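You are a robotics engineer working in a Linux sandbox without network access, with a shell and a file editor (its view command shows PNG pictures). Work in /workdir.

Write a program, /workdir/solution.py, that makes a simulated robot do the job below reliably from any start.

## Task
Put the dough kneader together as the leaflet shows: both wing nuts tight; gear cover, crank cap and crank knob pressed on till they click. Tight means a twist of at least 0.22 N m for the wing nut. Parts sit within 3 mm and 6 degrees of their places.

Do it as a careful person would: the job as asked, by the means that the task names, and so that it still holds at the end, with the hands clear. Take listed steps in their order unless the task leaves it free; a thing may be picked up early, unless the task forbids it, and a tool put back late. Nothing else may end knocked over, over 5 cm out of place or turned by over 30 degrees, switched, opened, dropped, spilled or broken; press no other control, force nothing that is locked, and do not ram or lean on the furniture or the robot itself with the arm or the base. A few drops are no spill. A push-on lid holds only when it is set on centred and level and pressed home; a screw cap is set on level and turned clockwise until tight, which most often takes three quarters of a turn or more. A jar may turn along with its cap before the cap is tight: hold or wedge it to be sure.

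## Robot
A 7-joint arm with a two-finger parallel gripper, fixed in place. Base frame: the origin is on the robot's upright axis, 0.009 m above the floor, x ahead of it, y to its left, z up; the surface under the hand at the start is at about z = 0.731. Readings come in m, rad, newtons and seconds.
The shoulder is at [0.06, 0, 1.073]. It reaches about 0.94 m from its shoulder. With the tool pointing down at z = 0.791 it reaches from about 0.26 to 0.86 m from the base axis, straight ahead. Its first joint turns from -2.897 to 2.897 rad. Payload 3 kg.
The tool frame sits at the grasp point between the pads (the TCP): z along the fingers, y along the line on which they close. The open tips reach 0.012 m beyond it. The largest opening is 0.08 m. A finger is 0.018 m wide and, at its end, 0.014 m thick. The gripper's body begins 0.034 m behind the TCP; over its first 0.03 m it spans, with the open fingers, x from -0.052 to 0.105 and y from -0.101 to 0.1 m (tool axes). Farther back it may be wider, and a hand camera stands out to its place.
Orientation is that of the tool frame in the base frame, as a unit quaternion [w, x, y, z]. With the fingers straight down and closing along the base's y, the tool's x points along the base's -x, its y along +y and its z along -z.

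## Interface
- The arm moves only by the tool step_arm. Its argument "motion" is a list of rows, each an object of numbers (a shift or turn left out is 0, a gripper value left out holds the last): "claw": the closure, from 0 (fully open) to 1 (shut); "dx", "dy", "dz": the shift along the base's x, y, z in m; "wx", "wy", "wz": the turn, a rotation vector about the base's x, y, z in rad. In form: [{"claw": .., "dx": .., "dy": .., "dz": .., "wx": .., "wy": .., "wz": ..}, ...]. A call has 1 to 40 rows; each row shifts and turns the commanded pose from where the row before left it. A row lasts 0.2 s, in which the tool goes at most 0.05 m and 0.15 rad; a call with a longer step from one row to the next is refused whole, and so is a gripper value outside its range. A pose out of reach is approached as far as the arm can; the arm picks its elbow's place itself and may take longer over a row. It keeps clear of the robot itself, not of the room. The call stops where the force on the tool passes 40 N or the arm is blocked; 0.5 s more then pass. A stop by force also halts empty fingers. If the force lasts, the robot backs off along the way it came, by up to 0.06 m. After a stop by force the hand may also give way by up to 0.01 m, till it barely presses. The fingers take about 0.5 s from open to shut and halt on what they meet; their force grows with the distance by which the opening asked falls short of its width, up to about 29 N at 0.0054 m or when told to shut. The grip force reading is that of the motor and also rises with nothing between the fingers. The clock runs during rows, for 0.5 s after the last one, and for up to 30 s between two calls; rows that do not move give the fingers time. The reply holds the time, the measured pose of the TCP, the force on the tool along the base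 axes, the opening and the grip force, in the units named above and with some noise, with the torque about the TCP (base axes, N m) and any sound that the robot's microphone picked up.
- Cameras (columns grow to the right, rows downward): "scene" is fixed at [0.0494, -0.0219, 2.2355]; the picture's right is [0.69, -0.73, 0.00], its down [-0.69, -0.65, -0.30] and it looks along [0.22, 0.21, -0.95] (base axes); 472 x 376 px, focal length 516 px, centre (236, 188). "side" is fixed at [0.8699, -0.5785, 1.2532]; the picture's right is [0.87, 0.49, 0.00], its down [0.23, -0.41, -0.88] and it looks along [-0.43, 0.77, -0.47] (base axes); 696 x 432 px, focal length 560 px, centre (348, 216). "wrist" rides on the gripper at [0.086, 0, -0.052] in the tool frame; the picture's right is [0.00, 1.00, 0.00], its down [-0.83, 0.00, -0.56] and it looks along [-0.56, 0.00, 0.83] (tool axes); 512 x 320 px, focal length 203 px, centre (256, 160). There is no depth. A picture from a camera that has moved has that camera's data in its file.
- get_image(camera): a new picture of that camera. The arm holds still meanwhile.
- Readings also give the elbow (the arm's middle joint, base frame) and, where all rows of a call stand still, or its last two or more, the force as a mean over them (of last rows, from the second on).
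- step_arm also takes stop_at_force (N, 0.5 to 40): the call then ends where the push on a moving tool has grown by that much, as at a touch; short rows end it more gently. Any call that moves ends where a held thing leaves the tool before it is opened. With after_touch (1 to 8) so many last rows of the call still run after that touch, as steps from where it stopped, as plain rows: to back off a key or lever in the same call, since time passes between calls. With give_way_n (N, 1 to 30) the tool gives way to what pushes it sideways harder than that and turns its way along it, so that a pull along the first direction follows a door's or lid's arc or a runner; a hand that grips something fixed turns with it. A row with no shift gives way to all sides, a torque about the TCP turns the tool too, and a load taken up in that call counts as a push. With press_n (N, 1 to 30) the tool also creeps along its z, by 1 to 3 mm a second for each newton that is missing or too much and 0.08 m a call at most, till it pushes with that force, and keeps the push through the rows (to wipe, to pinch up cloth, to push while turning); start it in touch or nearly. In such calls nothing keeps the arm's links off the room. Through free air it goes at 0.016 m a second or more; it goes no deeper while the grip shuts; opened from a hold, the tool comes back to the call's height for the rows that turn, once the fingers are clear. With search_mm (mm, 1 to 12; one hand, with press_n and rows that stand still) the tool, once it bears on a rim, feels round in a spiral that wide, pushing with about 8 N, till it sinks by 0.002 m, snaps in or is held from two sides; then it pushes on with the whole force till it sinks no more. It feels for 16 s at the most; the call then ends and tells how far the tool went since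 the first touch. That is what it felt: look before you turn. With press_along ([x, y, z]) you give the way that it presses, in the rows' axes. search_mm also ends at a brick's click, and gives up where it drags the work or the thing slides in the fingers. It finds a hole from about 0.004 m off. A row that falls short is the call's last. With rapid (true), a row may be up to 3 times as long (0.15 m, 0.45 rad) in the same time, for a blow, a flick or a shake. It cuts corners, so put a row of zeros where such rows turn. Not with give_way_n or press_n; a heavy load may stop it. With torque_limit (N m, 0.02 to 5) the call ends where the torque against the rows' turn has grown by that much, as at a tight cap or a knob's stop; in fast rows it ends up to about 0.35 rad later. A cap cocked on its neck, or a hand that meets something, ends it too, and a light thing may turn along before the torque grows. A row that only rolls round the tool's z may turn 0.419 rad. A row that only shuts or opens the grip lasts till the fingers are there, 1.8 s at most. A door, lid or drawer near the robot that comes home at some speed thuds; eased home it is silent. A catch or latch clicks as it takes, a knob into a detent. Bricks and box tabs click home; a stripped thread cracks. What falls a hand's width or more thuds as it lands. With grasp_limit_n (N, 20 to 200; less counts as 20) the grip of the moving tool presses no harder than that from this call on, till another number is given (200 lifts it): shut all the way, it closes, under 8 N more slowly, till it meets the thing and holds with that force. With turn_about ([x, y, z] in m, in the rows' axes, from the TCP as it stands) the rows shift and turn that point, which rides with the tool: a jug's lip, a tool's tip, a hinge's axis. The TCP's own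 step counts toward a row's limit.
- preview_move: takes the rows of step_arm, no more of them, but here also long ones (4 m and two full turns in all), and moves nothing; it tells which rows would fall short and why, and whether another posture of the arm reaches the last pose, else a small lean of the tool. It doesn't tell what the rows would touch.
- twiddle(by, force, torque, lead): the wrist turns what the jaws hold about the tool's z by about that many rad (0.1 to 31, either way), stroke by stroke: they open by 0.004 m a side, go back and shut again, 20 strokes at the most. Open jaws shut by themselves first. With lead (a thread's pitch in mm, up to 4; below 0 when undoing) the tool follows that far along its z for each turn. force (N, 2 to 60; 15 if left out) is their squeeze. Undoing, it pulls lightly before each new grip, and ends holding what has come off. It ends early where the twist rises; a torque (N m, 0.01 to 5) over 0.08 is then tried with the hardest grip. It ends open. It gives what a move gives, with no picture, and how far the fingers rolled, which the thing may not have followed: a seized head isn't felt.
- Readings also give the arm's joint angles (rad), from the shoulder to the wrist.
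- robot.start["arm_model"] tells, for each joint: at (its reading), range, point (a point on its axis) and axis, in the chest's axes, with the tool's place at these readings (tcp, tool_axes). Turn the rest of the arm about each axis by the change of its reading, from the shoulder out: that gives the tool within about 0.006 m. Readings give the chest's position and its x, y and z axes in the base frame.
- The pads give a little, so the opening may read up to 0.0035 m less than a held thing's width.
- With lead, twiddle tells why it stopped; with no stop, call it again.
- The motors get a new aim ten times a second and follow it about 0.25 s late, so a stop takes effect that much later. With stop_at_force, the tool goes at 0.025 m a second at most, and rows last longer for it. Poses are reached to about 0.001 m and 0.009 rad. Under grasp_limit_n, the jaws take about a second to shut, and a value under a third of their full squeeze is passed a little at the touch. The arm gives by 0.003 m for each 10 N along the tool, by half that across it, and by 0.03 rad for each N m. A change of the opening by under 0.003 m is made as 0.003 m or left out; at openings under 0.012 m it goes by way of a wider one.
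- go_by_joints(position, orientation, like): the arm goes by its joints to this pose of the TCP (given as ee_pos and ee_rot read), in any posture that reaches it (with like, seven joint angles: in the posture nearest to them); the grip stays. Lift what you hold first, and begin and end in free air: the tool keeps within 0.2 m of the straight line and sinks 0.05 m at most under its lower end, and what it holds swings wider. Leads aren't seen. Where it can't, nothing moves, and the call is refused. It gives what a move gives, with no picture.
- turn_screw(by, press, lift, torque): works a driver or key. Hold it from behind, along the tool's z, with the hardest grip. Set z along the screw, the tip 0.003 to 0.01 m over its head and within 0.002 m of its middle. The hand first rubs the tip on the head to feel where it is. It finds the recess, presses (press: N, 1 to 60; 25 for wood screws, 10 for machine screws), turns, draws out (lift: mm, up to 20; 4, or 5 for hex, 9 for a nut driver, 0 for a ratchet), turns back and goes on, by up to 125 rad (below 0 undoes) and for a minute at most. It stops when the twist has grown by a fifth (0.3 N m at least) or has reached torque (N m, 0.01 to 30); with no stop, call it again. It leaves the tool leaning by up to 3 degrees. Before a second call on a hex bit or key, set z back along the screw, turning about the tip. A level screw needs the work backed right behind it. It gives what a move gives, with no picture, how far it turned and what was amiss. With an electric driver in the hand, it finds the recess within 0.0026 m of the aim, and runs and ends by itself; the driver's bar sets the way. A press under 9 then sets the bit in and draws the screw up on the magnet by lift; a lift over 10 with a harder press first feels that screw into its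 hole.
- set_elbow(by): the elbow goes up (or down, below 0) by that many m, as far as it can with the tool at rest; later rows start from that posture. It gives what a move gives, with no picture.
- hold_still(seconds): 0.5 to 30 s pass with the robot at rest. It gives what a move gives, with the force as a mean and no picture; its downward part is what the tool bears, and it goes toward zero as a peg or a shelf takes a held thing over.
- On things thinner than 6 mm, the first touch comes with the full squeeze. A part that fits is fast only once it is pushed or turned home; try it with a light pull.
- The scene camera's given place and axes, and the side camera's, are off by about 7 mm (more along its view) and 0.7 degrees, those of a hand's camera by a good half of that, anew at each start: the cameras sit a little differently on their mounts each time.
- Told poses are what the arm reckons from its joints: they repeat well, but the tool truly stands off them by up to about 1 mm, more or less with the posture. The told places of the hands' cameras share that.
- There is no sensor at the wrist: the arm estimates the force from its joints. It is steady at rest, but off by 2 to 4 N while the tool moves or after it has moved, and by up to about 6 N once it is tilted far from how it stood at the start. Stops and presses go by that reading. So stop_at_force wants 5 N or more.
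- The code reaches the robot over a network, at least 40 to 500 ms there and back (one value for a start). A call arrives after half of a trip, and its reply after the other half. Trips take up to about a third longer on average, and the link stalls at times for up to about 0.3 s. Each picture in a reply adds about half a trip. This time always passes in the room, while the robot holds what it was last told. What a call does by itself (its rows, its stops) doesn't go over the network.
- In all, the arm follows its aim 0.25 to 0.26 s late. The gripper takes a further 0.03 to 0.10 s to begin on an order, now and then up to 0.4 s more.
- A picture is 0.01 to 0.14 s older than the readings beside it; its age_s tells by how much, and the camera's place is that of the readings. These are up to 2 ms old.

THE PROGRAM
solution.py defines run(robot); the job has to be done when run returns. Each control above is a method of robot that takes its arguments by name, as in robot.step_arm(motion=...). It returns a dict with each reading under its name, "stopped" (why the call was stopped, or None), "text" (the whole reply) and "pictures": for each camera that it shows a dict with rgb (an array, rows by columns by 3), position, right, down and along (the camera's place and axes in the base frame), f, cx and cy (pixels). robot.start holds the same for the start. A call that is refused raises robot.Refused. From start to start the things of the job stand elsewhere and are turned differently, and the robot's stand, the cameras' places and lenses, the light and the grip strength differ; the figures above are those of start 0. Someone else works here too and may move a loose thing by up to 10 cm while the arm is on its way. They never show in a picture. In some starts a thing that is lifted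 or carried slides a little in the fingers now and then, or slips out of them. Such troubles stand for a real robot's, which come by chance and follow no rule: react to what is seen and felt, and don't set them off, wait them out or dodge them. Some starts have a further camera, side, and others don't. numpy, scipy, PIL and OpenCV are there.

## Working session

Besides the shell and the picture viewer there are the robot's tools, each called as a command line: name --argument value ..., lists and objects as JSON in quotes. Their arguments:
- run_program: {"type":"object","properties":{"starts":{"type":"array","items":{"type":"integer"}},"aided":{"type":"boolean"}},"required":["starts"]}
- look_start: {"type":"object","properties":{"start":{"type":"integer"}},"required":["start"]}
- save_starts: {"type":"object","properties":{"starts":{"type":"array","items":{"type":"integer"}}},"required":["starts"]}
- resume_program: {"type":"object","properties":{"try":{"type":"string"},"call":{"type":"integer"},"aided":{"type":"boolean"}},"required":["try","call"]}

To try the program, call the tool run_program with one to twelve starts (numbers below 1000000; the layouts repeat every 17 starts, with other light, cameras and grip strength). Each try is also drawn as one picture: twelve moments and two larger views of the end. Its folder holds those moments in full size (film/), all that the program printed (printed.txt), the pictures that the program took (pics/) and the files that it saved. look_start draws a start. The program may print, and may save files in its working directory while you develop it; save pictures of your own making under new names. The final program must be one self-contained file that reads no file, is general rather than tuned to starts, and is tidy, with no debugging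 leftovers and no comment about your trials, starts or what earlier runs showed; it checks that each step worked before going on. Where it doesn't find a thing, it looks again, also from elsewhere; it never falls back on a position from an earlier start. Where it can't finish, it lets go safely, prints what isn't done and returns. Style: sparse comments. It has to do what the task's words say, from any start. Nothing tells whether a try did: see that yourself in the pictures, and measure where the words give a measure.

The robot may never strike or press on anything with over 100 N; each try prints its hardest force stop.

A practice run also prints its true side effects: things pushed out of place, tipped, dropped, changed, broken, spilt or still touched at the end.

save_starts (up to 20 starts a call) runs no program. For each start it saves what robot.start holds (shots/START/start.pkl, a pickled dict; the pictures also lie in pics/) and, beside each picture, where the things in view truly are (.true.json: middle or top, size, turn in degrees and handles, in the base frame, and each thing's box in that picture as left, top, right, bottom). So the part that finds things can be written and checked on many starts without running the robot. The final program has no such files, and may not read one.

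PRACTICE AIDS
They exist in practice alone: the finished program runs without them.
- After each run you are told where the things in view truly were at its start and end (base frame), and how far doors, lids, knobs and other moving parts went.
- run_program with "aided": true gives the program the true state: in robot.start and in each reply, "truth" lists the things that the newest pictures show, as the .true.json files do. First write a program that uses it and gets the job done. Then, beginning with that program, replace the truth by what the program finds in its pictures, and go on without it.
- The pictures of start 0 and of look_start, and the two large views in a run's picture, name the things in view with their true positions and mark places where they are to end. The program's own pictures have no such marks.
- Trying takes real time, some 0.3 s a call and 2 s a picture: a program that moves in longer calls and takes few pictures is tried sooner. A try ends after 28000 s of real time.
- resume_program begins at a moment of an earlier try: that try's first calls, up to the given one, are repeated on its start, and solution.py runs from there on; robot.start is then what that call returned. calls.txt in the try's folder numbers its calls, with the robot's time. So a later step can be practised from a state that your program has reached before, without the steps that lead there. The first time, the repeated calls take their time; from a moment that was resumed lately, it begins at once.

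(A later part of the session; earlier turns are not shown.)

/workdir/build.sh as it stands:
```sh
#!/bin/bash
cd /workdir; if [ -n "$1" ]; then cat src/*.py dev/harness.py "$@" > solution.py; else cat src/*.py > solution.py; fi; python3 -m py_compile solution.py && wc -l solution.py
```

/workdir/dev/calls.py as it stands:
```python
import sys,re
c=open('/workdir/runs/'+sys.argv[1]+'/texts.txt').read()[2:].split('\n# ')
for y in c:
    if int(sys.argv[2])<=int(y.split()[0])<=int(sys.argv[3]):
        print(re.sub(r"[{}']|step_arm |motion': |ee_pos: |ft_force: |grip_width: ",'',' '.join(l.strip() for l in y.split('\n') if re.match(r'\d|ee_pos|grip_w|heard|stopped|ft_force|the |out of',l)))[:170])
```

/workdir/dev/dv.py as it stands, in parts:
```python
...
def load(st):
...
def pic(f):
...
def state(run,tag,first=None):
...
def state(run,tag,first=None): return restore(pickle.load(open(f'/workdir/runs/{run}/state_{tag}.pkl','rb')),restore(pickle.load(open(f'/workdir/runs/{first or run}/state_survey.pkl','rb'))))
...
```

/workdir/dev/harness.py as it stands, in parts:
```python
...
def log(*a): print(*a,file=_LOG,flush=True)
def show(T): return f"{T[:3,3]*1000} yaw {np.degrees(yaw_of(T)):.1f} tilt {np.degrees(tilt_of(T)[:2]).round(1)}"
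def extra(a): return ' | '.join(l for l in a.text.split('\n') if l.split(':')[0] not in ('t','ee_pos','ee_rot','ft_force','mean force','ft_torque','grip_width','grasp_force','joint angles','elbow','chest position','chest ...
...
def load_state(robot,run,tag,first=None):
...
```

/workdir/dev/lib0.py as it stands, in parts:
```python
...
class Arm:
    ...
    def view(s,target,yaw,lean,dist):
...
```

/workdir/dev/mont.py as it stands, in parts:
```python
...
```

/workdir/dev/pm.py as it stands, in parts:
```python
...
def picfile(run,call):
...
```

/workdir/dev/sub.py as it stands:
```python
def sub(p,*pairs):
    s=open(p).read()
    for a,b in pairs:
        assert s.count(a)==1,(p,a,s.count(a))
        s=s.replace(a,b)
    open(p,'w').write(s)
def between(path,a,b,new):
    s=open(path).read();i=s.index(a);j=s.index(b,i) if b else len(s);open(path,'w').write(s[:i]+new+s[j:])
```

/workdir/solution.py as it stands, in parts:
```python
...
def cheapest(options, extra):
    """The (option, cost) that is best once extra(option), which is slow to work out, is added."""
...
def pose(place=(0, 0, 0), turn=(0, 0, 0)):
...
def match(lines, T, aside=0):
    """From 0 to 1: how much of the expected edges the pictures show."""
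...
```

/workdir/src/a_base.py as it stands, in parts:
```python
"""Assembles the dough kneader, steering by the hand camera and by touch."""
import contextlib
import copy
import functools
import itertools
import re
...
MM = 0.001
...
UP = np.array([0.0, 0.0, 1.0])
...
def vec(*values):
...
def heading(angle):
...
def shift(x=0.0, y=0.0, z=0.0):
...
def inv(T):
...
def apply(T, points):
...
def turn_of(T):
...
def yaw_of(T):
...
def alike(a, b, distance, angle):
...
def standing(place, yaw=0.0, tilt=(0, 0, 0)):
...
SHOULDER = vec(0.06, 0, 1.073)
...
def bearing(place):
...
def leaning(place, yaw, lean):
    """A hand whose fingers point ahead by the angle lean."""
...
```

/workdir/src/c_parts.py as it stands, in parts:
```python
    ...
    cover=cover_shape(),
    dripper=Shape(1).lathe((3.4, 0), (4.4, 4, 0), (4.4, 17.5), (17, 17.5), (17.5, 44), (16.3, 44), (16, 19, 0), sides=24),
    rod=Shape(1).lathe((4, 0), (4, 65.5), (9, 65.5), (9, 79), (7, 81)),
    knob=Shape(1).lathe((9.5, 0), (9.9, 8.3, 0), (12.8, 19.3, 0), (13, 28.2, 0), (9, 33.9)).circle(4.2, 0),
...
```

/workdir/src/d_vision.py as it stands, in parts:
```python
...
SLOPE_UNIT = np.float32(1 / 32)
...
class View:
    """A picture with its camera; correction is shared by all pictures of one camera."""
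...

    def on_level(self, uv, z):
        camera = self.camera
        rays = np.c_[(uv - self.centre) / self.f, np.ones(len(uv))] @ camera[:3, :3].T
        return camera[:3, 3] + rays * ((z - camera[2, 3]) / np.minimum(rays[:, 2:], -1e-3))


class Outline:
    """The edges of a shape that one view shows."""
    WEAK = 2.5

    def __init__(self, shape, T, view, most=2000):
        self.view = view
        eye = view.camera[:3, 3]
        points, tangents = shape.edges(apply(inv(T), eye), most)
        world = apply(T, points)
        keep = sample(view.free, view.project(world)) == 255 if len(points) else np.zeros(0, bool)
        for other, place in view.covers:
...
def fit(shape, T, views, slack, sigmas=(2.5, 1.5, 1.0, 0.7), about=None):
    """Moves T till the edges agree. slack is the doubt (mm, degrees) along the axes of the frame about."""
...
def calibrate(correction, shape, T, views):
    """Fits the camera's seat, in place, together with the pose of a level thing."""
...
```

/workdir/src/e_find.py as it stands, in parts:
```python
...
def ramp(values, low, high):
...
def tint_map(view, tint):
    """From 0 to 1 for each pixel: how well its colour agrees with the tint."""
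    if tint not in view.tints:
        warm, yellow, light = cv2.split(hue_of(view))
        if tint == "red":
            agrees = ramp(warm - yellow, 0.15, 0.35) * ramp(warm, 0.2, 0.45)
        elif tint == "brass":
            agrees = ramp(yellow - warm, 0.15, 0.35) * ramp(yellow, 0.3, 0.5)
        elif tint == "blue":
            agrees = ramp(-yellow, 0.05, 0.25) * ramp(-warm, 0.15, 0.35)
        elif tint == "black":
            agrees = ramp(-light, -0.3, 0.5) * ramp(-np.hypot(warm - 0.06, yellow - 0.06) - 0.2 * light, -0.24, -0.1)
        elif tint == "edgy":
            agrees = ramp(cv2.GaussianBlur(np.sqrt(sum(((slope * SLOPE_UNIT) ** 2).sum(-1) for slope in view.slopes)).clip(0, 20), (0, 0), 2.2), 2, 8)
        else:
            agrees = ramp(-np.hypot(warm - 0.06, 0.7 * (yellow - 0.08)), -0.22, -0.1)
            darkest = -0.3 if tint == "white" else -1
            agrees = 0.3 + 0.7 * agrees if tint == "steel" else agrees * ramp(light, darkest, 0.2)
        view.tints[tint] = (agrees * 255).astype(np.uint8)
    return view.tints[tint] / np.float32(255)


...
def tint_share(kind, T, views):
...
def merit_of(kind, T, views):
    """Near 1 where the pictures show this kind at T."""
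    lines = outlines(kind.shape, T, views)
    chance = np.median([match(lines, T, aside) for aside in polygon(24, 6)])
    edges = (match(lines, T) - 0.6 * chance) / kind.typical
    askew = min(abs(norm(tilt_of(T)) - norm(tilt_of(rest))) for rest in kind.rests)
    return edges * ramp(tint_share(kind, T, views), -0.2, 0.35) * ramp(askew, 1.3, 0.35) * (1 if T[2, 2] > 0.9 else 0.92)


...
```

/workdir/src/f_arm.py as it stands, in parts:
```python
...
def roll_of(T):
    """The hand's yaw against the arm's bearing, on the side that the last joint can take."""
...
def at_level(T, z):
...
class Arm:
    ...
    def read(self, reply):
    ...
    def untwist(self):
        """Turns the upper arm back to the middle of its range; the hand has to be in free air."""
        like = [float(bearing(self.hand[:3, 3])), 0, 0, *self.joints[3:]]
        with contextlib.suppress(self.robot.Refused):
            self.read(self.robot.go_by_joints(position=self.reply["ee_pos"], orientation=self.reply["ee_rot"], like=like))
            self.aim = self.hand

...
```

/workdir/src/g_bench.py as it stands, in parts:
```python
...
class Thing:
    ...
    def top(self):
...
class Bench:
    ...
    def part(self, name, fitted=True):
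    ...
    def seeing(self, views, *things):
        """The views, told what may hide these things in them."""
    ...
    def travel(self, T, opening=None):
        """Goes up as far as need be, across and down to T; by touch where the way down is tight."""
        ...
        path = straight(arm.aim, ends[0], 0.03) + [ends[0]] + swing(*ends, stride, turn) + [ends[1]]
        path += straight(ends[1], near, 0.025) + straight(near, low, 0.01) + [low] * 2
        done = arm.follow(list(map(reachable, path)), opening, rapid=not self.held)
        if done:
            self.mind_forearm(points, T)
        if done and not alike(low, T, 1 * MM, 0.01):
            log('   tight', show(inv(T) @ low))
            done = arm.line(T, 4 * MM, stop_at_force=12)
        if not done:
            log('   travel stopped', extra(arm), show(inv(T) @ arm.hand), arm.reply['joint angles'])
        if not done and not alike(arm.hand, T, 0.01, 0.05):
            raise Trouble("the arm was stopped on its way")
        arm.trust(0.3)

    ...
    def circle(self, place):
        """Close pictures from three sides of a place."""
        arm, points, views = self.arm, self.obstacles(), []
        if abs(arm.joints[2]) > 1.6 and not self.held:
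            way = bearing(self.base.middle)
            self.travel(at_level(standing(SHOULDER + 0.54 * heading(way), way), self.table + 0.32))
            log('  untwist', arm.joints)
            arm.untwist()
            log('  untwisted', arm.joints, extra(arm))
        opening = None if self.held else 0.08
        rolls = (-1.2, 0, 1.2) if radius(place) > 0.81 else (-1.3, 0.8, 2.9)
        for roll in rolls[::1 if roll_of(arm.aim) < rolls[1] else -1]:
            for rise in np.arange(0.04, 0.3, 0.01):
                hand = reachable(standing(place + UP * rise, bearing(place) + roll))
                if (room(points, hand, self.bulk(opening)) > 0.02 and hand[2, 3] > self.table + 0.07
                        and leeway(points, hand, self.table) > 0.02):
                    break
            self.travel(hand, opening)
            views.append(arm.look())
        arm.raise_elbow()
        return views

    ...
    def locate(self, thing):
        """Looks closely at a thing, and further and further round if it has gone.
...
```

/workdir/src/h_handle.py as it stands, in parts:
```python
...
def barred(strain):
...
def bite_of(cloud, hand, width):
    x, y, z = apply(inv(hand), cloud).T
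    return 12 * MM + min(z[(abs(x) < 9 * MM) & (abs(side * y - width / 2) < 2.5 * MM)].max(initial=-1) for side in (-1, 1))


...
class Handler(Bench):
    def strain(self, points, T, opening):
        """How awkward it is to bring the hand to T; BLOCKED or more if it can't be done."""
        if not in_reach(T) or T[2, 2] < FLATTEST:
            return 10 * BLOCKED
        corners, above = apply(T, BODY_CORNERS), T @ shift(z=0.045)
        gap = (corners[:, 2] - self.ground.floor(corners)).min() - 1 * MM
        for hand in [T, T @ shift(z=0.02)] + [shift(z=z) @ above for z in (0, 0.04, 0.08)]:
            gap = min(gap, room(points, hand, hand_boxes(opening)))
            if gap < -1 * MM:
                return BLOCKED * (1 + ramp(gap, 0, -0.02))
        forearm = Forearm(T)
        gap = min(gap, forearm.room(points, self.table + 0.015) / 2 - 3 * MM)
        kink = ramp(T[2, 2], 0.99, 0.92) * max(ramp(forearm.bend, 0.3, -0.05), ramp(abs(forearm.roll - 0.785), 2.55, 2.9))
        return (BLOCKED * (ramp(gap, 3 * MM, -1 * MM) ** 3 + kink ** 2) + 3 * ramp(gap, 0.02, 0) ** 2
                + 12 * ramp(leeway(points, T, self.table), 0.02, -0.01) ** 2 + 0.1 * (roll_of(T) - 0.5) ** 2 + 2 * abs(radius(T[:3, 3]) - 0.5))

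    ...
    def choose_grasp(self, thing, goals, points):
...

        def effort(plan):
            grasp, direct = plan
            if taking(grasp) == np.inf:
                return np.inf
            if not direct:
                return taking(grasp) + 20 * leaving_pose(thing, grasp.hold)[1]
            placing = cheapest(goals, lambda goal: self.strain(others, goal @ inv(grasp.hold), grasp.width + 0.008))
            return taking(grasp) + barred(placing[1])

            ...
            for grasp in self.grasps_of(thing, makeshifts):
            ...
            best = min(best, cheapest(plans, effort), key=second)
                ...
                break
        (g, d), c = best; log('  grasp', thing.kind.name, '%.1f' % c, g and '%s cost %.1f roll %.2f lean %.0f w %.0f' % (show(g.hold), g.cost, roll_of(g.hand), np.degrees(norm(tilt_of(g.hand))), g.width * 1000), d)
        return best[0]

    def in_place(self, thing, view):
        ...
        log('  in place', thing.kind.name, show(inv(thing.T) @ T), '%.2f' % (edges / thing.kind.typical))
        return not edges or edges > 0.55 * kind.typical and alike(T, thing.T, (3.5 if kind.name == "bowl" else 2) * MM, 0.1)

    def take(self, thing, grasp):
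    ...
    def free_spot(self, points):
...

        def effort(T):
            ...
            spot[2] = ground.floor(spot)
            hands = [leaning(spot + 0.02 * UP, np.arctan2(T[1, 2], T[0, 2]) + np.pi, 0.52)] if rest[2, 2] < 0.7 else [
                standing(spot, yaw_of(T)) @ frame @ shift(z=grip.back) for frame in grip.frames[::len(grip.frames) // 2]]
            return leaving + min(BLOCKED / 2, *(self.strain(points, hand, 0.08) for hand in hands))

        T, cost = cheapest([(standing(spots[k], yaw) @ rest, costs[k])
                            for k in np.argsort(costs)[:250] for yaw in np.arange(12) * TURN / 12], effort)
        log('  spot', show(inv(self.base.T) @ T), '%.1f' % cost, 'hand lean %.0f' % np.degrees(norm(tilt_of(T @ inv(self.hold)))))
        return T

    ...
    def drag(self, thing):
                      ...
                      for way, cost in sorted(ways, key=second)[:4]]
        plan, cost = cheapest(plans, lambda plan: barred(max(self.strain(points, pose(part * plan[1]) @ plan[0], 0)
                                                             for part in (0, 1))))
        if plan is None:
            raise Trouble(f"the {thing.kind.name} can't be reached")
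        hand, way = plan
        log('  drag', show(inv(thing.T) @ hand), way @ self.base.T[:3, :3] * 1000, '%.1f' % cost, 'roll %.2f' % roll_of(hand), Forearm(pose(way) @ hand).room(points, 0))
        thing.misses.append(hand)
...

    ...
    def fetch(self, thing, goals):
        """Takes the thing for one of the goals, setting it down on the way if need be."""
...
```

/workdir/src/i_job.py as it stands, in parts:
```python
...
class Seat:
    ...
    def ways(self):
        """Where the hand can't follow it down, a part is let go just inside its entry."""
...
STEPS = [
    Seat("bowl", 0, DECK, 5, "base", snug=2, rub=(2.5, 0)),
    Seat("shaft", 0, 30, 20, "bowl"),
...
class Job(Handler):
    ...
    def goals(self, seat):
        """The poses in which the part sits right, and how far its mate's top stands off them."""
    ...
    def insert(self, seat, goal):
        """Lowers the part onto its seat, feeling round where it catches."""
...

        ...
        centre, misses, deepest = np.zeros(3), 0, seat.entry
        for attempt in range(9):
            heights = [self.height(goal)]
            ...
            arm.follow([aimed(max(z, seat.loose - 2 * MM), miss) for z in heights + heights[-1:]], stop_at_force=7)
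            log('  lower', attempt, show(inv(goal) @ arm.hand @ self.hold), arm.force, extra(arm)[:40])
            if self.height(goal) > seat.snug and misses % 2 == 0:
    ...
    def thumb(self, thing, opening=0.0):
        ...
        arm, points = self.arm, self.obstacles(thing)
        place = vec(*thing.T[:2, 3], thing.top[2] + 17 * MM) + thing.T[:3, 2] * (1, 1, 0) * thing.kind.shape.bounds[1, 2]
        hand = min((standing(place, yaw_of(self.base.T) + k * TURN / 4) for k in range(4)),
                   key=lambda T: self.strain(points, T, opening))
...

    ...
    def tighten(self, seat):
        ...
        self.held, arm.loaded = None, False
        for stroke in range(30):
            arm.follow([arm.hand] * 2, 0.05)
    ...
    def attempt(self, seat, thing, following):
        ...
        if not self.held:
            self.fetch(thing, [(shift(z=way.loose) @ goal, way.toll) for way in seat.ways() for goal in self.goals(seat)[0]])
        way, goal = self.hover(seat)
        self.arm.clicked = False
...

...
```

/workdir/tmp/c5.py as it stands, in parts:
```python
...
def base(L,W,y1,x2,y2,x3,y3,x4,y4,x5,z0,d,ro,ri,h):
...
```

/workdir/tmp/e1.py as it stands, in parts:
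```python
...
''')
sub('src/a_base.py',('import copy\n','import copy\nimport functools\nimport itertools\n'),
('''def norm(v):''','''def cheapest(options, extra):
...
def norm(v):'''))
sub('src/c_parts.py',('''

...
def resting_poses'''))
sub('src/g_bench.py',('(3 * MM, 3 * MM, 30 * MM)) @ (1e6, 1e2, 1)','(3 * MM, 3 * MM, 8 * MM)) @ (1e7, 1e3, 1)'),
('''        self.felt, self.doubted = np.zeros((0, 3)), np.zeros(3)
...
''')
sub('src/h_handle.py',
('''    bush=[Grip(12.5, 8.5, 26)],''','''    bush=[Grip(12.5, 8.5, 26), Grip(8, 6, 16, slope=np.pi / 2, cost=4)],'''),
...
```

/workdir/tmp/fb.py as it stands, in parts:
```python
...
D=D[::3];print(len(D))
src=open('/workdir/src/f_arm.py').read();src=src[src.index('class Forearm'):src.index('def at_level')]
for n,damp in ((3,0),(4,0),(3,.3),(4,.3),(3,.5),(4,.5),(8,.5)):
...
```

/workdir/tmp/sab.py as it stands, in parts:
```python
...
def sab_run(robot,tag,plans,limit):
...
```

```bash
cd /workdir && cat > tmp/v6.py <<'E'
exec(open('/workdir/dev/dv.py').read())
for run in sys.argv[1:]:
    run=run.split('/')[-1];out=[]
    b=state(run,5);n=pickle.load(open(f'runs/{run}/state_5.pkl','rb'))['n']
    calls=[l.split() for l in open(f'runs/{run}/calls.txt')];ks=[int(c[0]) for c in calls if 'get_image' in c and int(c[0])<=n][-3:]
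    V=[View(pic(picfile(run,k)),b.arm.seat,0.08) for k in ks];t=b.part('bridge');b.seeing(V,t);S=b.arm.seat.copy()
    T,e0=fit(t.kind.shape,t.T,V,(3,3,3,1,1,1));T=calibrate(b.arm.seat,t.kind.shape,t.T,V);T,e1=fit(t.kind.shape,T,V,(3,3,3,1,1,1))
    D=inv(S)@b.arm.seat
    print(run,'%.2f %.2f'%(e0,e1),S[:3,3]*1000,np.degrees(turn_of(S)),'d',D[:3,3]*1000,np.degrees(turn_of(D)),'f %.1f'%V[0].f)
E
python3 tmp/v6.py runs/030_*
```

```text
030_start51 0.85 0.84 [-2.18  0.43  7.56] [ 0.32  0.05 -0.25] d [ 0.18  3.14 -4.8 ] [-0.09 -0.08  0.26] f 203.3
030_start52 0.82 0.82 [1.03 2.54 0.77] [-0.26 -0.32 -0.43] d [-0.17 -0.3   0.39] [0.01 0.02 0.22] f 203.3
030_start53 0.84 0.84 [-0.54  0.6   2.89] [-0.06  0.04 -0.01] d [-0.26  0.97 -1.83] [-0.01  0.02  0.06] f 203.3
030_start54 0.86 0.86 [-4.56 -3.61  1.86] [-0.05  0.09  0.46] d [-0.58  1.99 -3.03] [ 0.05  0.18 -0.21] f 203.3
030_start55 0.85 0.85 [1.77 2.05 1.11] [-0.16  0.27 -0.13] d [0.56 0.21 0.42] [ 0.08 -0.13  0.2 ] f 203.3
030_start57 0.83 0.83 [-6.52 -5.51  5.27] [ 0.67  0.1  -0.13] d [ 0.14  4.26 -5.85] [ 0.11 -0.08  0.22] f 203.3
030_start58 0.83 0.83 [ 0.95 -3.34  1.94] [ 0.01 -0.08  0.21] d [-0.79  2.07 -2.54] [ 0.12  0.16 -0.16] f 203.3
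030_start60 0.85 0.84 [-2.43 -6.19  5.49] [ 0.01  0.13 -0.14] d [ 0.37  4.73 -6.36] [ 0.2  -0.17  0.14] f 203.3
030_start62 0.82 0.81 [-0.37  1.38  9.38] [-0.15 -0.14 -0.11] d [ 0.5   4.48 -4.93] [ 0.22 -0.17 -0.1 ] f 203.3
030_start64 0.82 0.83 [-2.34 -2.04  2.91] [ 0.24  0.02 -0.06] d [ 0.52  1.51 -3.34] [-0.1  -0.11  0.02] f 203.3
030_start66 0.86 0.84 [-2.54 -2.29  4.86] [-0.02 -0.05 -0.26] d [ 0.4   3.38 -3.91] [ 0.11 -0.18  0.12] f 203.3
030_start67 0.83 0.83 [-3.38  2.5   1.32] [ 0.11 -0.04  0.24] d [-0.52  0.58  0.56] [ 0.09  0.13 -0.15] f 203.3
```

```bash
cd /workdir && sed -i 's/Seat("bowl", 0, DECK, 5, "base", snug=2,/Seat("bowl", 0, DECK, 5, "base", snug=2.6,/' src/i_job.py; for k in 373 748 1050; do awk "/SOUND $k/{f=1} f&&/settled/{exit} f" runs/030_start67/log.txt | grep -v -E 'track|review|keyed|SOUND' | cut -c1-165; echo; done; python3 dev/calls.py 030_start67 397 400 | cut -c1-150
```

```text
TROUBLE the part slipped out of the fingers heard: thud | stopped in row 13: the held thing left the tool; the commanded pose is now the measured one
  searched washer [('[177.68 -47.11   8.61] yaw 114.0 tilt [ 0. -0.]', '1.12')]
  closeup washer [ 0.06  0.09 -1.06] yaw -2.3 tilt [0. 0.] 1.24
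  rescan washer [177.57 -47.09   7.55] yaw 111.8 tilt [ 0. -0.] 1.24 [1.24 1.24]
  grasp washer 300.0 None False
  drag [ 4.43  2.42 15.72] yaw 28.6 tilt [  8.2 -15.1] [39.7   4.91  0.  ] 9.7 roll 1.56 0.1380030239503986
   tight [13.85  0.   44.78] yaw 0.0 tilt [ 0. -0.]
  closeup washer [ 1.86 -7.07  1.54] yaw -0.2 tilt [0. 0.] 0.13
  rescan washer [223.12 -23.85   7.18] yaw 115.5 tilt [0. 0.] 0.16 [0.13 0.16]
  searched washer [('[184.82 -43.53   8.21] yaw 125.0 tilt [0. 0.]', '1.17')]
  closeup washer [ 0.11 -0.15 -0.98] yaw -1.9 tilt [0. 0.] 1.24
  rescan washer [184.88 -43.36   7.23] yaw 122.2 tilt [0. 0.] 1.24 [1.24 1.24]
  grasp washer 300.0 None False
  drag [ 4.81  1.54 15.72] yaw 17.8 tilt [  5.3 -16.4] [39.7   4.91  0.  ] 7.4 roll 1.56 0.1432017551096474
   tight [13.85  0.   44.78] yaw -0.0 tilt [ 0. -0.]
  closeup washer [1.39 2.2  0.63] yaw -0.8 tilt [0. 0.] 1.27
  rescan washer [221.98 -38.45   7.86] yaw 116.3 tilt [0. 0.] 1.27 [1.27 1.27]
  grasp washer 29.6 [  0.    -0.   -13.95] yaw -15.9 tilt [0. 0.] cost 31.3 roll 1.48 lean 0 w 16 True
  in place washer [0.56 0.26 0.  ] yaw -0.0 tilt [ 0. -0.] 1.37
  closed -0.3 0.0148 [-2.5  0.3  5.3] [ 0.3  -0.64 -2.26] yaw 0.1 tilt [ 0. -0.]
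  in place bridge [-0.2  -0.11  0.26] yaw -0.0 tilt [ 0. -0.] 1.08

TROUBLE the part slipped out of the fingers heard: thud | stopped in row 6: the held thing left the tool; the commanded pose is now the measured one
  searched gear [('[291.45 231.62   0.2 ] yaw 131.0 tilt [0. 0.]', '1.04')]
  closeup gear [-0.05 -0.64 -1.28] yaw -0.1 tilt [0. 0.] 1.25
  rescan gear [291.97 232.    -1.07] yaw 114.6 tilt [0. 0.] 1.27 [1.25 1.27 0.64]
  grasp gear -1.1 [  0.    0.  -21.5] yaw 135.0 tilt [0. 0.] cost 0.0 roll -0.21 lean 0 w 22 True
  in place gear [0.1  0.03 0.07] yaw 0.0 tilt [0. 0.] 1.52
  closed 10.0 0.0205 [-1.   0.3 -0.9] [ 0.05 -0.02 -0.49] yaw 0.2 tilt [-0.3 -0.2]
  in place bridge [-0.38 -0.44  0.07] yaw -0.0 tilt [0. 0.] 1.05

TROUBLE the part slipped out of the fingers heard: thud | stopped in row 20: the held thing left the tool; the commanded pose is now the measured one
  searched cap [('[185.87  16.41  13.02] yaw 118.3 tilt [ 0. -0.]', '1.04')]
  closeup cap [-0.21  0.   -0.75] yaw 0.7 tilt [ 0. -0.] 1.01
  rescan cap [185.97  16.22  12.28] yaw 120.8 tilt [0. 0.] 1.01 [1.01 1.01 0.6  0.84 0.85]
  grasp cap 13.7 [ -7.22   0.   -14.  ] yaw -59.4 tilt [ 0. 22.] cost 4.2 roll 2.21 lean 22 w 18 True
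  in place cap [-0.73 -0.42 -0.09] yaw 0.0 tilt [ 0. -0.] 1.05
  closed 7.9 0.0167 [-0.9  0.4 -1.4] [0.06 0.02 0.28] yaw 0.1 tilt [-0.  -0.1]
  in place bridge [ 0.06 -1.71  0.04] yaw 0.0 tilt [ 0. -0.] 1.09

397 13, stop_at_force: 12 [0.2342, -0.4439, 0.7812] [-0.7, -0.1, 1.3] 0.0
398 21, stop_at_force: 7 [0.2339, -0.4446, 0.7564] [0.1, -0.4, 0.3] 0.0 stopped in row 16: the force on the tool changed by as much as was asked; the 
399 21, press_n: 7, press_along: [0, 0, -1] [0.2317, -0.4514, 0.7563] [-0.9, 0.8, 1.5] 0.0 stopped in row 6: the force on the tool passed its limit at
400 5 [0.2316, -0.4515, 0.7961] [1.4, 0.6, 0.7] 0.0
```

```bash
cd /workdir && grep 'state survey' runs/030_start58/log.txt; cat > tmp/res.py <<'E'
def run(robot):
    b=load_state(robot,'030_start58','survey');log(b.arm.joints);b.locate(b.part('bowl',False));log(b.arm.joints)
E
./build.sh tmp/res.py
```

```text
== state survey call 51 pic 18 t 56.6 cpu 29 MB 263 08:08:06
2094 solution.py
```

resume_program --try "030_start58" --call 51

```text
start 58: the program ran to its end; ended at 81 s after 9 calls; force stops 0; side effects: none; picture: runs/031_start58/film.png
truly, at the start (base frame, m): kneader base middle [0.207, 0.429, 0.811], turned -12.0 degrees; kneader bowl middle [-0.164, 0.598, 0.793], turned 157.0 degrees; drive shaft middle [0.007, 0.47, 0.813], turned -13.0 degrees; dough blade middle [-0.186, 0.382, 0.773], turned 103.0 degrees; pillar sleeve middle [0.036, 0.597, 0.8], turned -13.0 degrees; pillar sleeve middle [0.021, 0.534, 0.8], turned -13.0 degrees; kneader bridge middle [0.588, 0.342, 0.774], turned 77.0 degrees; post washer middle [0.432, 0.244, 0.757], turned -13.0 degrees; brass bush middle [0.517, 0.348, 0.756], turned -13.0 degrees; large gear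 middle [0.542, 0.48, 0.757], turned -13.0 degrees; steel pinion middle [0.557, 0.635, 0.768], turned 159.0 degrees; kneader crank middle [0.611, 0.61, 0.753], turned 78.0 degrees; breaker rod middle [-0.081, 0.378, 0.788], turned -13.0 degrees; water dripper middle [-0.037, 0.292, 0.762], turned -96.0 degrees; wing nut middle [0.168, 0.28, 0.749], turned -88.0 degrees; wing nut middle [0.706, 0.374, 0.749], turned 45.0 degrees
truly, at the end (base frame, m): kneader base middle [0.207, 0.429, 0.811], turned -12.0 degrees; kneader bowl middle [-0.164, 0.598, 0.793], turned 157.0 degrees; drive shaft middle [0.007, 0.47, 0.813], turned -13.0 degrees; dough blade middle [-0.186, 0.382, 0.773], turned 103.0 degrees; pillar sleeve middle [0.036, 0.597, 0.8], turned -13.0 degrees; pillar sleeve middle [0.021, 0.534, 0.8], turned -13.0 degrees; kneader bridge middle [0.588, 0.342, 0.774], turned 77.0 degrees; post washer middle [0.378, 0.256, 0.757], turned -13.0 degrees; brass bush middle [0.517, 0.348, 0.756], turned -13.0 degrees; large gear middle [0.542, 0.48, 0.757], turned -13.0 degrees; steel pinion middle [0.557, 0.635, 0.768], turned 159.0 degrees; kneader crank middle [0.611, 0.61, 0.753], turned 78.0 degrees; breaker rod middle [-0.081, 0.378, 0.788], turned -13.0 degrees; water dripper middle [-0.037, 0.292, 0.762], turned -96.0 degrees; wing nut middle [0.168, 0.28, 0.749], turned -88.0 degrees; gear cover middle [0.455, 0.5, 0.763], turned -13.0 degrees
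```

```bash
cd /workdir && cat runs/031_*/log.txt | cut -c1-300; grep -A16 go_by runs/031_*/texts.txt | cut -c1-250
```

```text
[-1.869, -0.579, 2.513, 1.578, 0.384, 1.035, -0.215]
  untwist [-1.157, 0.017, 2.4, 2.115, -0.009, 1.037, 0.007]
  untwisted [-1.148, 0.021, 2.391, 2.115, -0.01, 1.038, 0.01] 
  closeup bowl [0.49 2.14 0.15] yaw 4.6 tilt [0. 0.] 0.94
[1.789, 0.515, 0.152, 1.876, -0.108, 0.757, -2.836]
# 53 go_by_joints {'position': [0.2348, 0.5106, 1.0601], 'orientation': [-0.001, -0.581, 0.814, 0.003], 'like': [1.2409596952686812, 0, 0, 2.115, -0.009, 1.037, 0.007]} 
 t: 65.1
ee_pos: [0.2349, 0.5103, 1.0608]
ee_rot: [-0.001, -0.581, 0.814, 0.003]
ft_force: [0.6, 1.2, 1.5]
ft_torque: [-0.1, 0.03, -0.02]
grip_width: 0.0799
grasp_force: 0.0
joint angles: [-1.148, 0.021, 2.391, 2.115, -0.01, 1.038, 0.01]
elbow: [0.0889, 0.0721, 1.3901]
chest position: [0.0, 0.0001, 1.0729]
chest axes: [[1.0, 0.0, 0.0], [0.0, 1.0, 0.0], [0.0, 0.0, 1.0]]
# 54 step_arm {'motion': 24, 'rapid': True} 
 t: 71.7
ee_pos: [-0.1639, 0.5971, 0.878]
ee_rot: [0.0, -0.309, 0.951, 0.001]
ft_force: [-0.2, 0.9, 0.5]
```

```bash
cd /workdir && grep -E '^#|joint angles|elbow|reach' runs/031_*/texts.txt | cut -c1-150 | tail -14; cat > tmp/res.py <<'E'
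def run(robot):
    b=load_state(robot,'030_start58','survey');a=b.arm;way=bearing(b.base.middle)
    for r in (0.46,0.5,0.6,0.64):
        b.travel(at_level(standing(SHOULDER + (r-.06) * heading(way), way), b.table + 0.32))
        log(r,a.joints,a.reply['t']);a.untwist();log('  ',a.joints,a.reply['t'],extra(a))
        try:
            j=a.joints;a.read(a.robot.go_by_joints(position=a.reply["ee_pos"], orientation=a.reply["ee_rot"], like=[way-2.6,-j[1],2.6,*j[3:]]));a.aim=a.hand;log('  back',a.joints,a.reply['t'],extra(a))
        except robot.Refused as e: log('refused',e)
E
./build.sh tmp/res.py
```

```text
elbow: [0.099, 0.2551, 1.274]
# 55 get_image {'camera': 'wrist'} 
# 56 step_arm {'motion': 15, 'rapid': True} 
joint angles: [0.986, 0.948, 1.122, 1.806, -0.983, 1.072, -0.237]
elbow: [0.1511, 0.273, 1.2279]
# 57 get_image {'camera': 'wrist'} 
# 58 step_arm {'motion': 14, 'rapid': True} 
joint angles: [0.904, 1.15, 1.3, 1.787, -1.197, 1.237, -2.264]
elbow: [0.182, 0.2833, 1.1819]
# 59 get_image {'camera': 'wrist'} 
# 60 set_elbow {'by': 0.3} 
joint angles: [1.789, 0.515, 0.152, 1.876, -0.108, 0.757, -2.836]
elbow: [-0.001, 0.2192, 1.308]
out of reach, approached as far as the arm can: row 1
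2100 solution.py
```

resume_program --try "030_start58" --call 51

```text
start 58: the program ran to its end; ended at 104 s after 12 calls; force stops 0; side effects: none; picture: runs/032_start58/film.png
truly, at the start (base frame, m): kneader base middle [0.207, 0.429, 0.811], turned -12.0 degrees; kneader bowl middle [-0.164, 0.598, 0.793], turned 157.0 degrees; drive shaft middle [0.007, 0.47, 0.813], turned -13.0 degrees; dough blade middle [-0.186, 0.382, 0.773], turned 103.0 degrees; pillar sleeve middle [0.036, 0.597, 0.8], turned -13.0 degrees; pillar sleeve middle [0.021, 0.534, 0.8], turned -13.0 degrees; kneader bridge middle [0.588, 0.342, 0.774], turned 77.0 degrees; post washer middle [0.432, 0.244, 0.757], turned -13.0 degrees; brass bush middle [0.517, 0.348, 0.756], turned -13.0 degrees; large gear middle [0.542, 0.48, 0.757], turned -13.0 degrees; steel pinion middle [0.557, 0.635, 0.768], turned 159.0 degrees; kneader crank middle [0.611, 0.61, 0.753], turned 78.0 degrees; breaker rod middle [-0.081, 0.378, 0.788], turned -13.0 degrees; water dripper middle [-0.037, 0.292, 0.762], turned -96.0 degrees; wing nut middle [0.168, 0.28, 0.749], turned -88.0 degrees; wing nut middle [0.706, 0.374, 0.749], turned 45.0 degrees
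truly, at the end (base frame, m): kneader base middle [0.207, 0.429, 0.811], turned -12.0 degrees; kneader bowl middle [-0.164, 0.598, 0.793], turned 157.0 degrees; drive shaft middle [0.007, 0.47, 0.813], turned -13.0 degrees; dough blade middle [-0.186, 0.382, 0.773], turned 103.0 degrees; pillar sleeve middle [0.036, 0.597, 0.8], turned -13.0 degrees; pillar sleeve middle [0.021, 0.534, 0.8], turned -13.0 degrees; kneader bridge middle [0.588, 0.342, 0.774], turned 77.0 degrees; brass bush middle [0.517, 0.348, 0.756], turned -13.0 degrees; large gear middle [0.542, 0.48, 0.757], turned -13.0 degrees; steel pinion middle [0.557, 0.635, 0.768], turned 159.0 degrees; kneader crank middle [0.611, 0.61, 0.753], turned 78.0 degrees; breaker rod middle [-0.081, 0.378, 0.788], turned -13.0 degrees; water dripper middle [-0.037, 0.292, 0.762], turned -96.0 degrees; wing nut middle [0.168, 0.28, 0.749], turned -88.0 degrees; gear cover middle [0.455, 0.5, 0.763], turned -13.0 degrees; crank cap middle [0.459, 0.361, 0.754], turned -103.0 degrees
```

```bash
cd /workdir && cat runs/032_*/log.txt | cut -c1-300
```

```text
0.46 [-1.236, 0.543, 2.52, 2.543, -0.347, 1.079, 0.286] 60.7
   [1.218, -0.443, 0.021, 2.557, 0.014, 1.023, -0.012] 65.7 
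  back [-1.154, 0.578, 2.449, 2.538, -0.4, 1.098, 0.33] 70.8 
0.5 [-1.072, 0.442, 2.365, 2.428, -0.347, 1.063, 0.276] 73.0
   [1.445, -0.314, -0.195, 2.436, -0.065, 1.018, 0.054] 78.3 
  back [-1.265, 0.374, 2.539, 2.428, -0.232, 1.044, 0.182] 83.8 
0.6 [-1.103, 0.023, 2.349, 2.121, -0.017, 1.028, 0.019] 86.2
   [-1.63, 0.016, 2.875, 2.121, -0.005, 1.028, 0.01] 90.7 
  back [-1.628, 0.016, 2.873, 2.121, -0.005, 1.028, 0.01] 92.0 
0.64 [-1.456, -0.12, 2.681, 1.963, 0.061, 1.072, -0.047] 94.2
   [1.14, 0.11, 0.103, 1.965, -0.003, 1.068, 0.003] 99.3 
  back [-1.246, -0.138, 2.459, 1.967, 0.108, 1.065, -0.073] 104.0 
```

```bash
cd /workdir && cat > tmp/ed.py <<'E'
import sys;sys.path.insert(0,'/workdir/dev')
from sub import *
sub('src/g_bench.py',('SHOULDER + 0.54 * heading','SHOULDER + 0.59 * heading'),
('''        if not done:
            log('   travel stopped', extra(arm), show(inv(T) @ arm.hand), arm.reply['joint angles'])
''','''        log('   travel stopped', extra(arm), show(inv(T) @ arm.hand), arm.joints) if not done else 0
'''))
sub('src/h_handle.py',
('''        (g, d), c = best; log('  grasp', thing.kind.name, '%.1f' % c, g and ''','''        log('  grasp', thing.kind.name, '%.1f' % best[1], (g := best[0][0]) and '''),
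("g.width * 1000), d)","g.width * 1000), best[0][1])"),
('''        T, cost = cheapest([(standing(spots[k], yaw) @ rest, costs[k])
                            for k''','''        T, _ = cheapest([(standing(spots[k], yaw) @ rest, costs[k])
                         for k'''),
("show(inv(self.base.T) @ T), '%.1f' % cost,","show(inv(self.base.T) @ T), '%.1f' % _,"),
('''        plan, cost = cheapest(plans, lambda plan: barred(max(self.strain(points, pose(part * plan[1]) @ plan[0], 0)
                                                             for part in (0, 1))))
''','''
        def effort(plan):
            hand, way = plan
            return barred(max(self.strain(points, hand, 0), self.strain(points, pose(way) @ hand, 0)))

        plan, _ = cheapest(plans, effort)
'''),("* 1000, '%.1f' % cost, 'roll","* 1000, '%.1f' % _, 'roll"))
sub('src/i_job.py',("for attempt in range(9):","for _ in range(9):"),("log('  lower', attempt,","log('  lower', _,"))
E
python3 tmp/ed.py; cat > build.sh <<'E'
#!/bin/bash
cd /workdir; if [ -n "$1" ]; then cat src/*.py dev/harness.py "$@" > solution.py; else cat src/*.py | grep -v '^ *log(' > solution.py; fi; python3 -m py_compile solution.py && wc -l solution.py
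E
cat > dev/lint.py <<'E'
import ast,re,collections
s=open('/workdir/solution.py').read();L=s.split('\n');t=ast.parse(s)
for i,l in enumerate(L,1):
    if len(l)>120: print('long',i,len(l),l.strip()[:100])
    if l!=l.rstrip(): print('trail',i)
    if re.match(r'(def |class |# ---)',l) and not(L[i-2]==''==L[i-3] and L[i-4]!='') and not L[i-3].startswith('# ---'): print('blank',i,l[:40])
words=collections.Counter(re.findall(r'\w+',s))
for n in ast.walk(t):
    if isinstance(n,(ast.FunctionDef,ast.ClassDef)):
        if words[n.name]<2: print('unused def',n.name)
    if isinstance(n,ast.FunctionDef):
        st={x.id for x in ast.walk(n) if isinstance(x,ast.Name) and isinstance(x.ctx,ast.Store)}|{a.arg for a in n.args.args}
        ld={x.id for x in ast.walk(n) if isinstance(x,ast.Name) and isinstance(x.ctx,ast.Load)}
        if st-ld-{'_'}: print('unused in',n.name,st-ld-{'_'})
ld={x.id for x in ast.walk(t) if isinstance(x,ast.Name) and isinstance(x.ctx,ast.Load)}|{x.attr for x in ast.walk(t) if isinstance(x,ast.Attribute) and isinstance(x.ctx,ast.Load)}
st={x.id for x in ast.walk(t) if isinstance(x,ast.Name) and isinstance(x.ctx,ast.Store)}|{x.attr for x in ast.walk(t) if isinstance(x,ast.Attribute) and isinstance(x.ctx,ast.Store)}|{(a.asname or a.name) for x in ast.walk(t) if isinstance(x,(ast.Import,ast.ImportFrom)) for a in x.names}
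print('never read',st-ld)
import builtins
defs=st|{n.name for n in ast.walk(t) if isinstance(n,(ast.FunctionDef,ast.ClassDef,ast.ExceptHandler))}|{a.arg for a in ast.walk(t) if isinstance(a,ast.arg)}|set(dir(builtins))
print('undefined',{x.id for x in ast.walk(t) if isinstance(x,ast.Name)}-defs)
E
./build.sh; python3 dev/lint.py
```

```text
2025 solution.py
long 345 122 dripper=Shape(1).lathe((3.4, 0), (4.4, 4, 0), (4.4, 17.5), (17, 17.5), (17.5, 44), (16.3, 44), (16, 
long 620 150 agrees = ramp(cv2.GaussianBlur(np.sqrt(sum(((slope * SLOPE_UNIT) ** 2).sum(-1) for slope in view.slo
long 731 121 return edges * ramp(tint_share(kind, T, views), -0.2, 0.35) * ramp(askew, 1.3, 0.35) * (1 if T[2, 2]
long 1048 122 self.read(self.robot.go_by_joints(position=self.reply["ee_pos"], orientation=self.reply["ee_rot"], l
long 1416 123 return 12 * MM + min(z[(abs(x) < 9 * MM) & (abs(side * y - width / 2) < 2.5 * MM)].max(initial=-1) f
long 1451 122 kink = ramp(T[2, 2], 0.99, 0.92) * max(ramp(forearm.bend, 0.3, -0.05), ramp(abs(forearm.roll - 0.785
long 1453 143 + 12 * ramp(leeway(points, T, self.table), 0.02, -0.01) ** 2 + 0.1 * (roll_of(T) - 0.5) ** 2 + 2 * a
long 1517 124 return not edges or edges > 0.55 * kind.typical and alike(T, thing.T, (3.5 if kind.name == "bowl" el
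long 1596 121 standing(spot, yaw_of(T)) @ frame @ shift(z=grip.back) for frame in grip.frames[::len(grip.frames) /
long 1865 121 place = vec(*thing.T[:2, 3], thing.top[2] + 17 * MM) + thing.T[:3, 2] * (1, 1, 0) * thing.kind.shape
long 1967 125 self.fetch(thing, [(shift(z=way.loose) @ goal, way.toll) for way in seat.ways() for goal in self.goa
unused def run
unused in _between {'self'}
unused def on_level
unused in tighten {'stroke'}
never read {'_'}
undefined set()
```

```bash
cd /workdir && cat > tmp/ed.py <<'E'
import sys;sys.path.insert(0,'/workdir/dev')
from sub import *
sub('src/a_base.py',('"""Assembles the dough kneader, steering by the hand camera and by touch."""',
'''"""Assembles the dough kneader, steering by the hand camera and by touch.

The parts are found by fitting edge models to the pictures. In the leaflet's order, each one is looked at closely,
taken, measured in the fingers, felt into its seat and checked. Lengths are in m unless a note says mm.
"""'''))
sub('src/c_parts.py',("(16.3, 44), (16, 19, 0), sides=24),","(16.3, 44), (16, 19, 0),\n                           sides=24),"))
between('src/d_vision.py','\n    def on_level(','\n\nclass Outline','')
sub('src/e_find.py',
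('''            agrees = ramp(cv2.GaussianBlur(np.sqrt(sum(((slope * SLOPE_UNIT) ** 2).sum(-1) for slope in view.slopes)).clip(0, 20), (0, 0), 2.2), 2, 8)
''','''            steepness = np.sqrt(sum(((slope * SLOPE_UNIT) ** 2).sum(-1) for slope in view.slopes))
            agrees = ramp(cv2.GaussianBlur(steepness.clip(0, 20), (0, 0), 2.2), 2, 8)
'''),
('''    return edges * ramp(tint_share(kind, T, views), -0.2, 0.35) * ramp(askew, 1.3, 0.35) * (1 if T[2, 2] > 0.9 else 0.92)
''','''    posture = ramp(askew, 1.3, 0.35) * (1 if T[2, 2] > 0.9 else 0.92)
    return edges * posture * ramp(tint_share(kind, T, views), -0.2, 0.35)
'''))
sub('src/f_arm.py',
('''        like = [float(bearing(self.hand[:3, 3])), 0, 0, *self.joints[3:]]
''','''        here = dict(position=self.reply["ee_pos"], orientation=self.reply["ee_rot"])
'''),
('''position=self.reply["ee_pos"], orientation=self.reply["ee_rot"], like=like))''','''**here, like=[float(bearing(self.hand[:3, 3])), 0, 0, *self.joints[3:]]))'''))
sub('src/h_handle.py',
('''    return 12 * MM + min(z[(abs(x) < 9 * MM) & (abs(side * y - width / 2) < 2.5 * MM)].max(initial=-1) for side in (-1, 1))
''','''    touched = [(abs(x) < 9 * MM) & (abs(side * y - width / 2) < 2.5 * MM) for side in (-1, 1)]
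    return 12 * MM + min(z[pad].max(initial=-1) for pad in touched)
'''),
('''        kink = ramp(T[2, 2], 0.99, 0.92) * max(ramp(forearm.bend, 0.3, -0.05), ramp(abs(forearm.roll - 0.785), 2.55, 2.9))
''','''        kink = max(ramp(forearm.bend, 0.3, -0.05), ramp(abs(forearm.roll - 0.785), 2.55, 2.9))
        kink *= ramp(T[2, 2], 0.99, 0.92)
'''),
(''' ** 2 + 0.1 * (roll_of(T) - 0.5) ** 2''',''' ** 2
                + 0.1 * (roll_of(T) - 0.5) ** 2'''),
('''        return not edges or edges > 0.55 * kind.typical and alike(T, thing.T, (3.5 if kind.name == "bowl" else 2) * MM, 0.1)
''','''        doubt = (3.5 if kind.name == "bowl" else 2) * MM
        return not edges or edges > 0.55 * kind.typical and alike(T, thing.T, doubt, 0.1)
'''),
('''            hands = [leaning(spot + 0.02 * UP, np.arctan2(T[1, 2], T[0, 2]) + np.pi, 0.52)] if rest[2, 2] < 0.7 else [
                standing(spot, yaw_of(T)) @ frame @ shift(z=grip.back) for frame in grip.frames[::len(grip.frames) // 2]]
''','''            if rest[2, 2] < 0.7:
                hands = [leaning(spot + 0.02 * UP, np.arctan2(T[1, 2], T[0, 2]) + np.pi, 0.52)]
            else:
                hands = [standing(spot, yaw_of(T)) @ frame @ shift(z=grip.back)
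                         for frame in grip.frames[::len(grip.frames) // 2]]
'''))
sub('src/i_job.py',
('''        place = vec(*thing.T[:2, 3], thing.top[2] + 17 * MM) + thing.T[:3, 2] * (1, 1, 0) * thing.kind.shape.bounds[1, 2]
''','''        place = vec(*apply(thing.T, UP * thing.kind.shape.bounds[1, 2])[:2], thing.top[2] + 17 * MM)
'''),
('''            self.fetch(thing, [(shift(z=way.loose) @ goal, way.toll) for way in seat.ways() for goal in self.goals(seat)[0]])
''','''            self.fetch(thing, [(shift(z=way.loose) @ goal, way.toll)
                               for way in seat.ways() for goal in self.goals(seat)[0]])
'''),("for stroke in range(30)","for _ in range(30)"))
E
python3 tmp/ed.py; ./build.sh; python3 dev/lint.py; cat > tmp/sab1.py <<'E'
def run(robot): sab_run(robot,'b',['sleeve nut cover cap','shaft knob washer pinion','rod pinion nut crank','cap crank sleeve dripper','gear dripper rod knob','blade cover bush shaft'],750)
E
./build.sh tmp/sab.py tmp/sab1.py; cp -r src bak/src_033
```

```text
2035 solution.py
unused def run
unused in _between {'self'}
never read {'_'}
undefined set()
2145 solution.py
```

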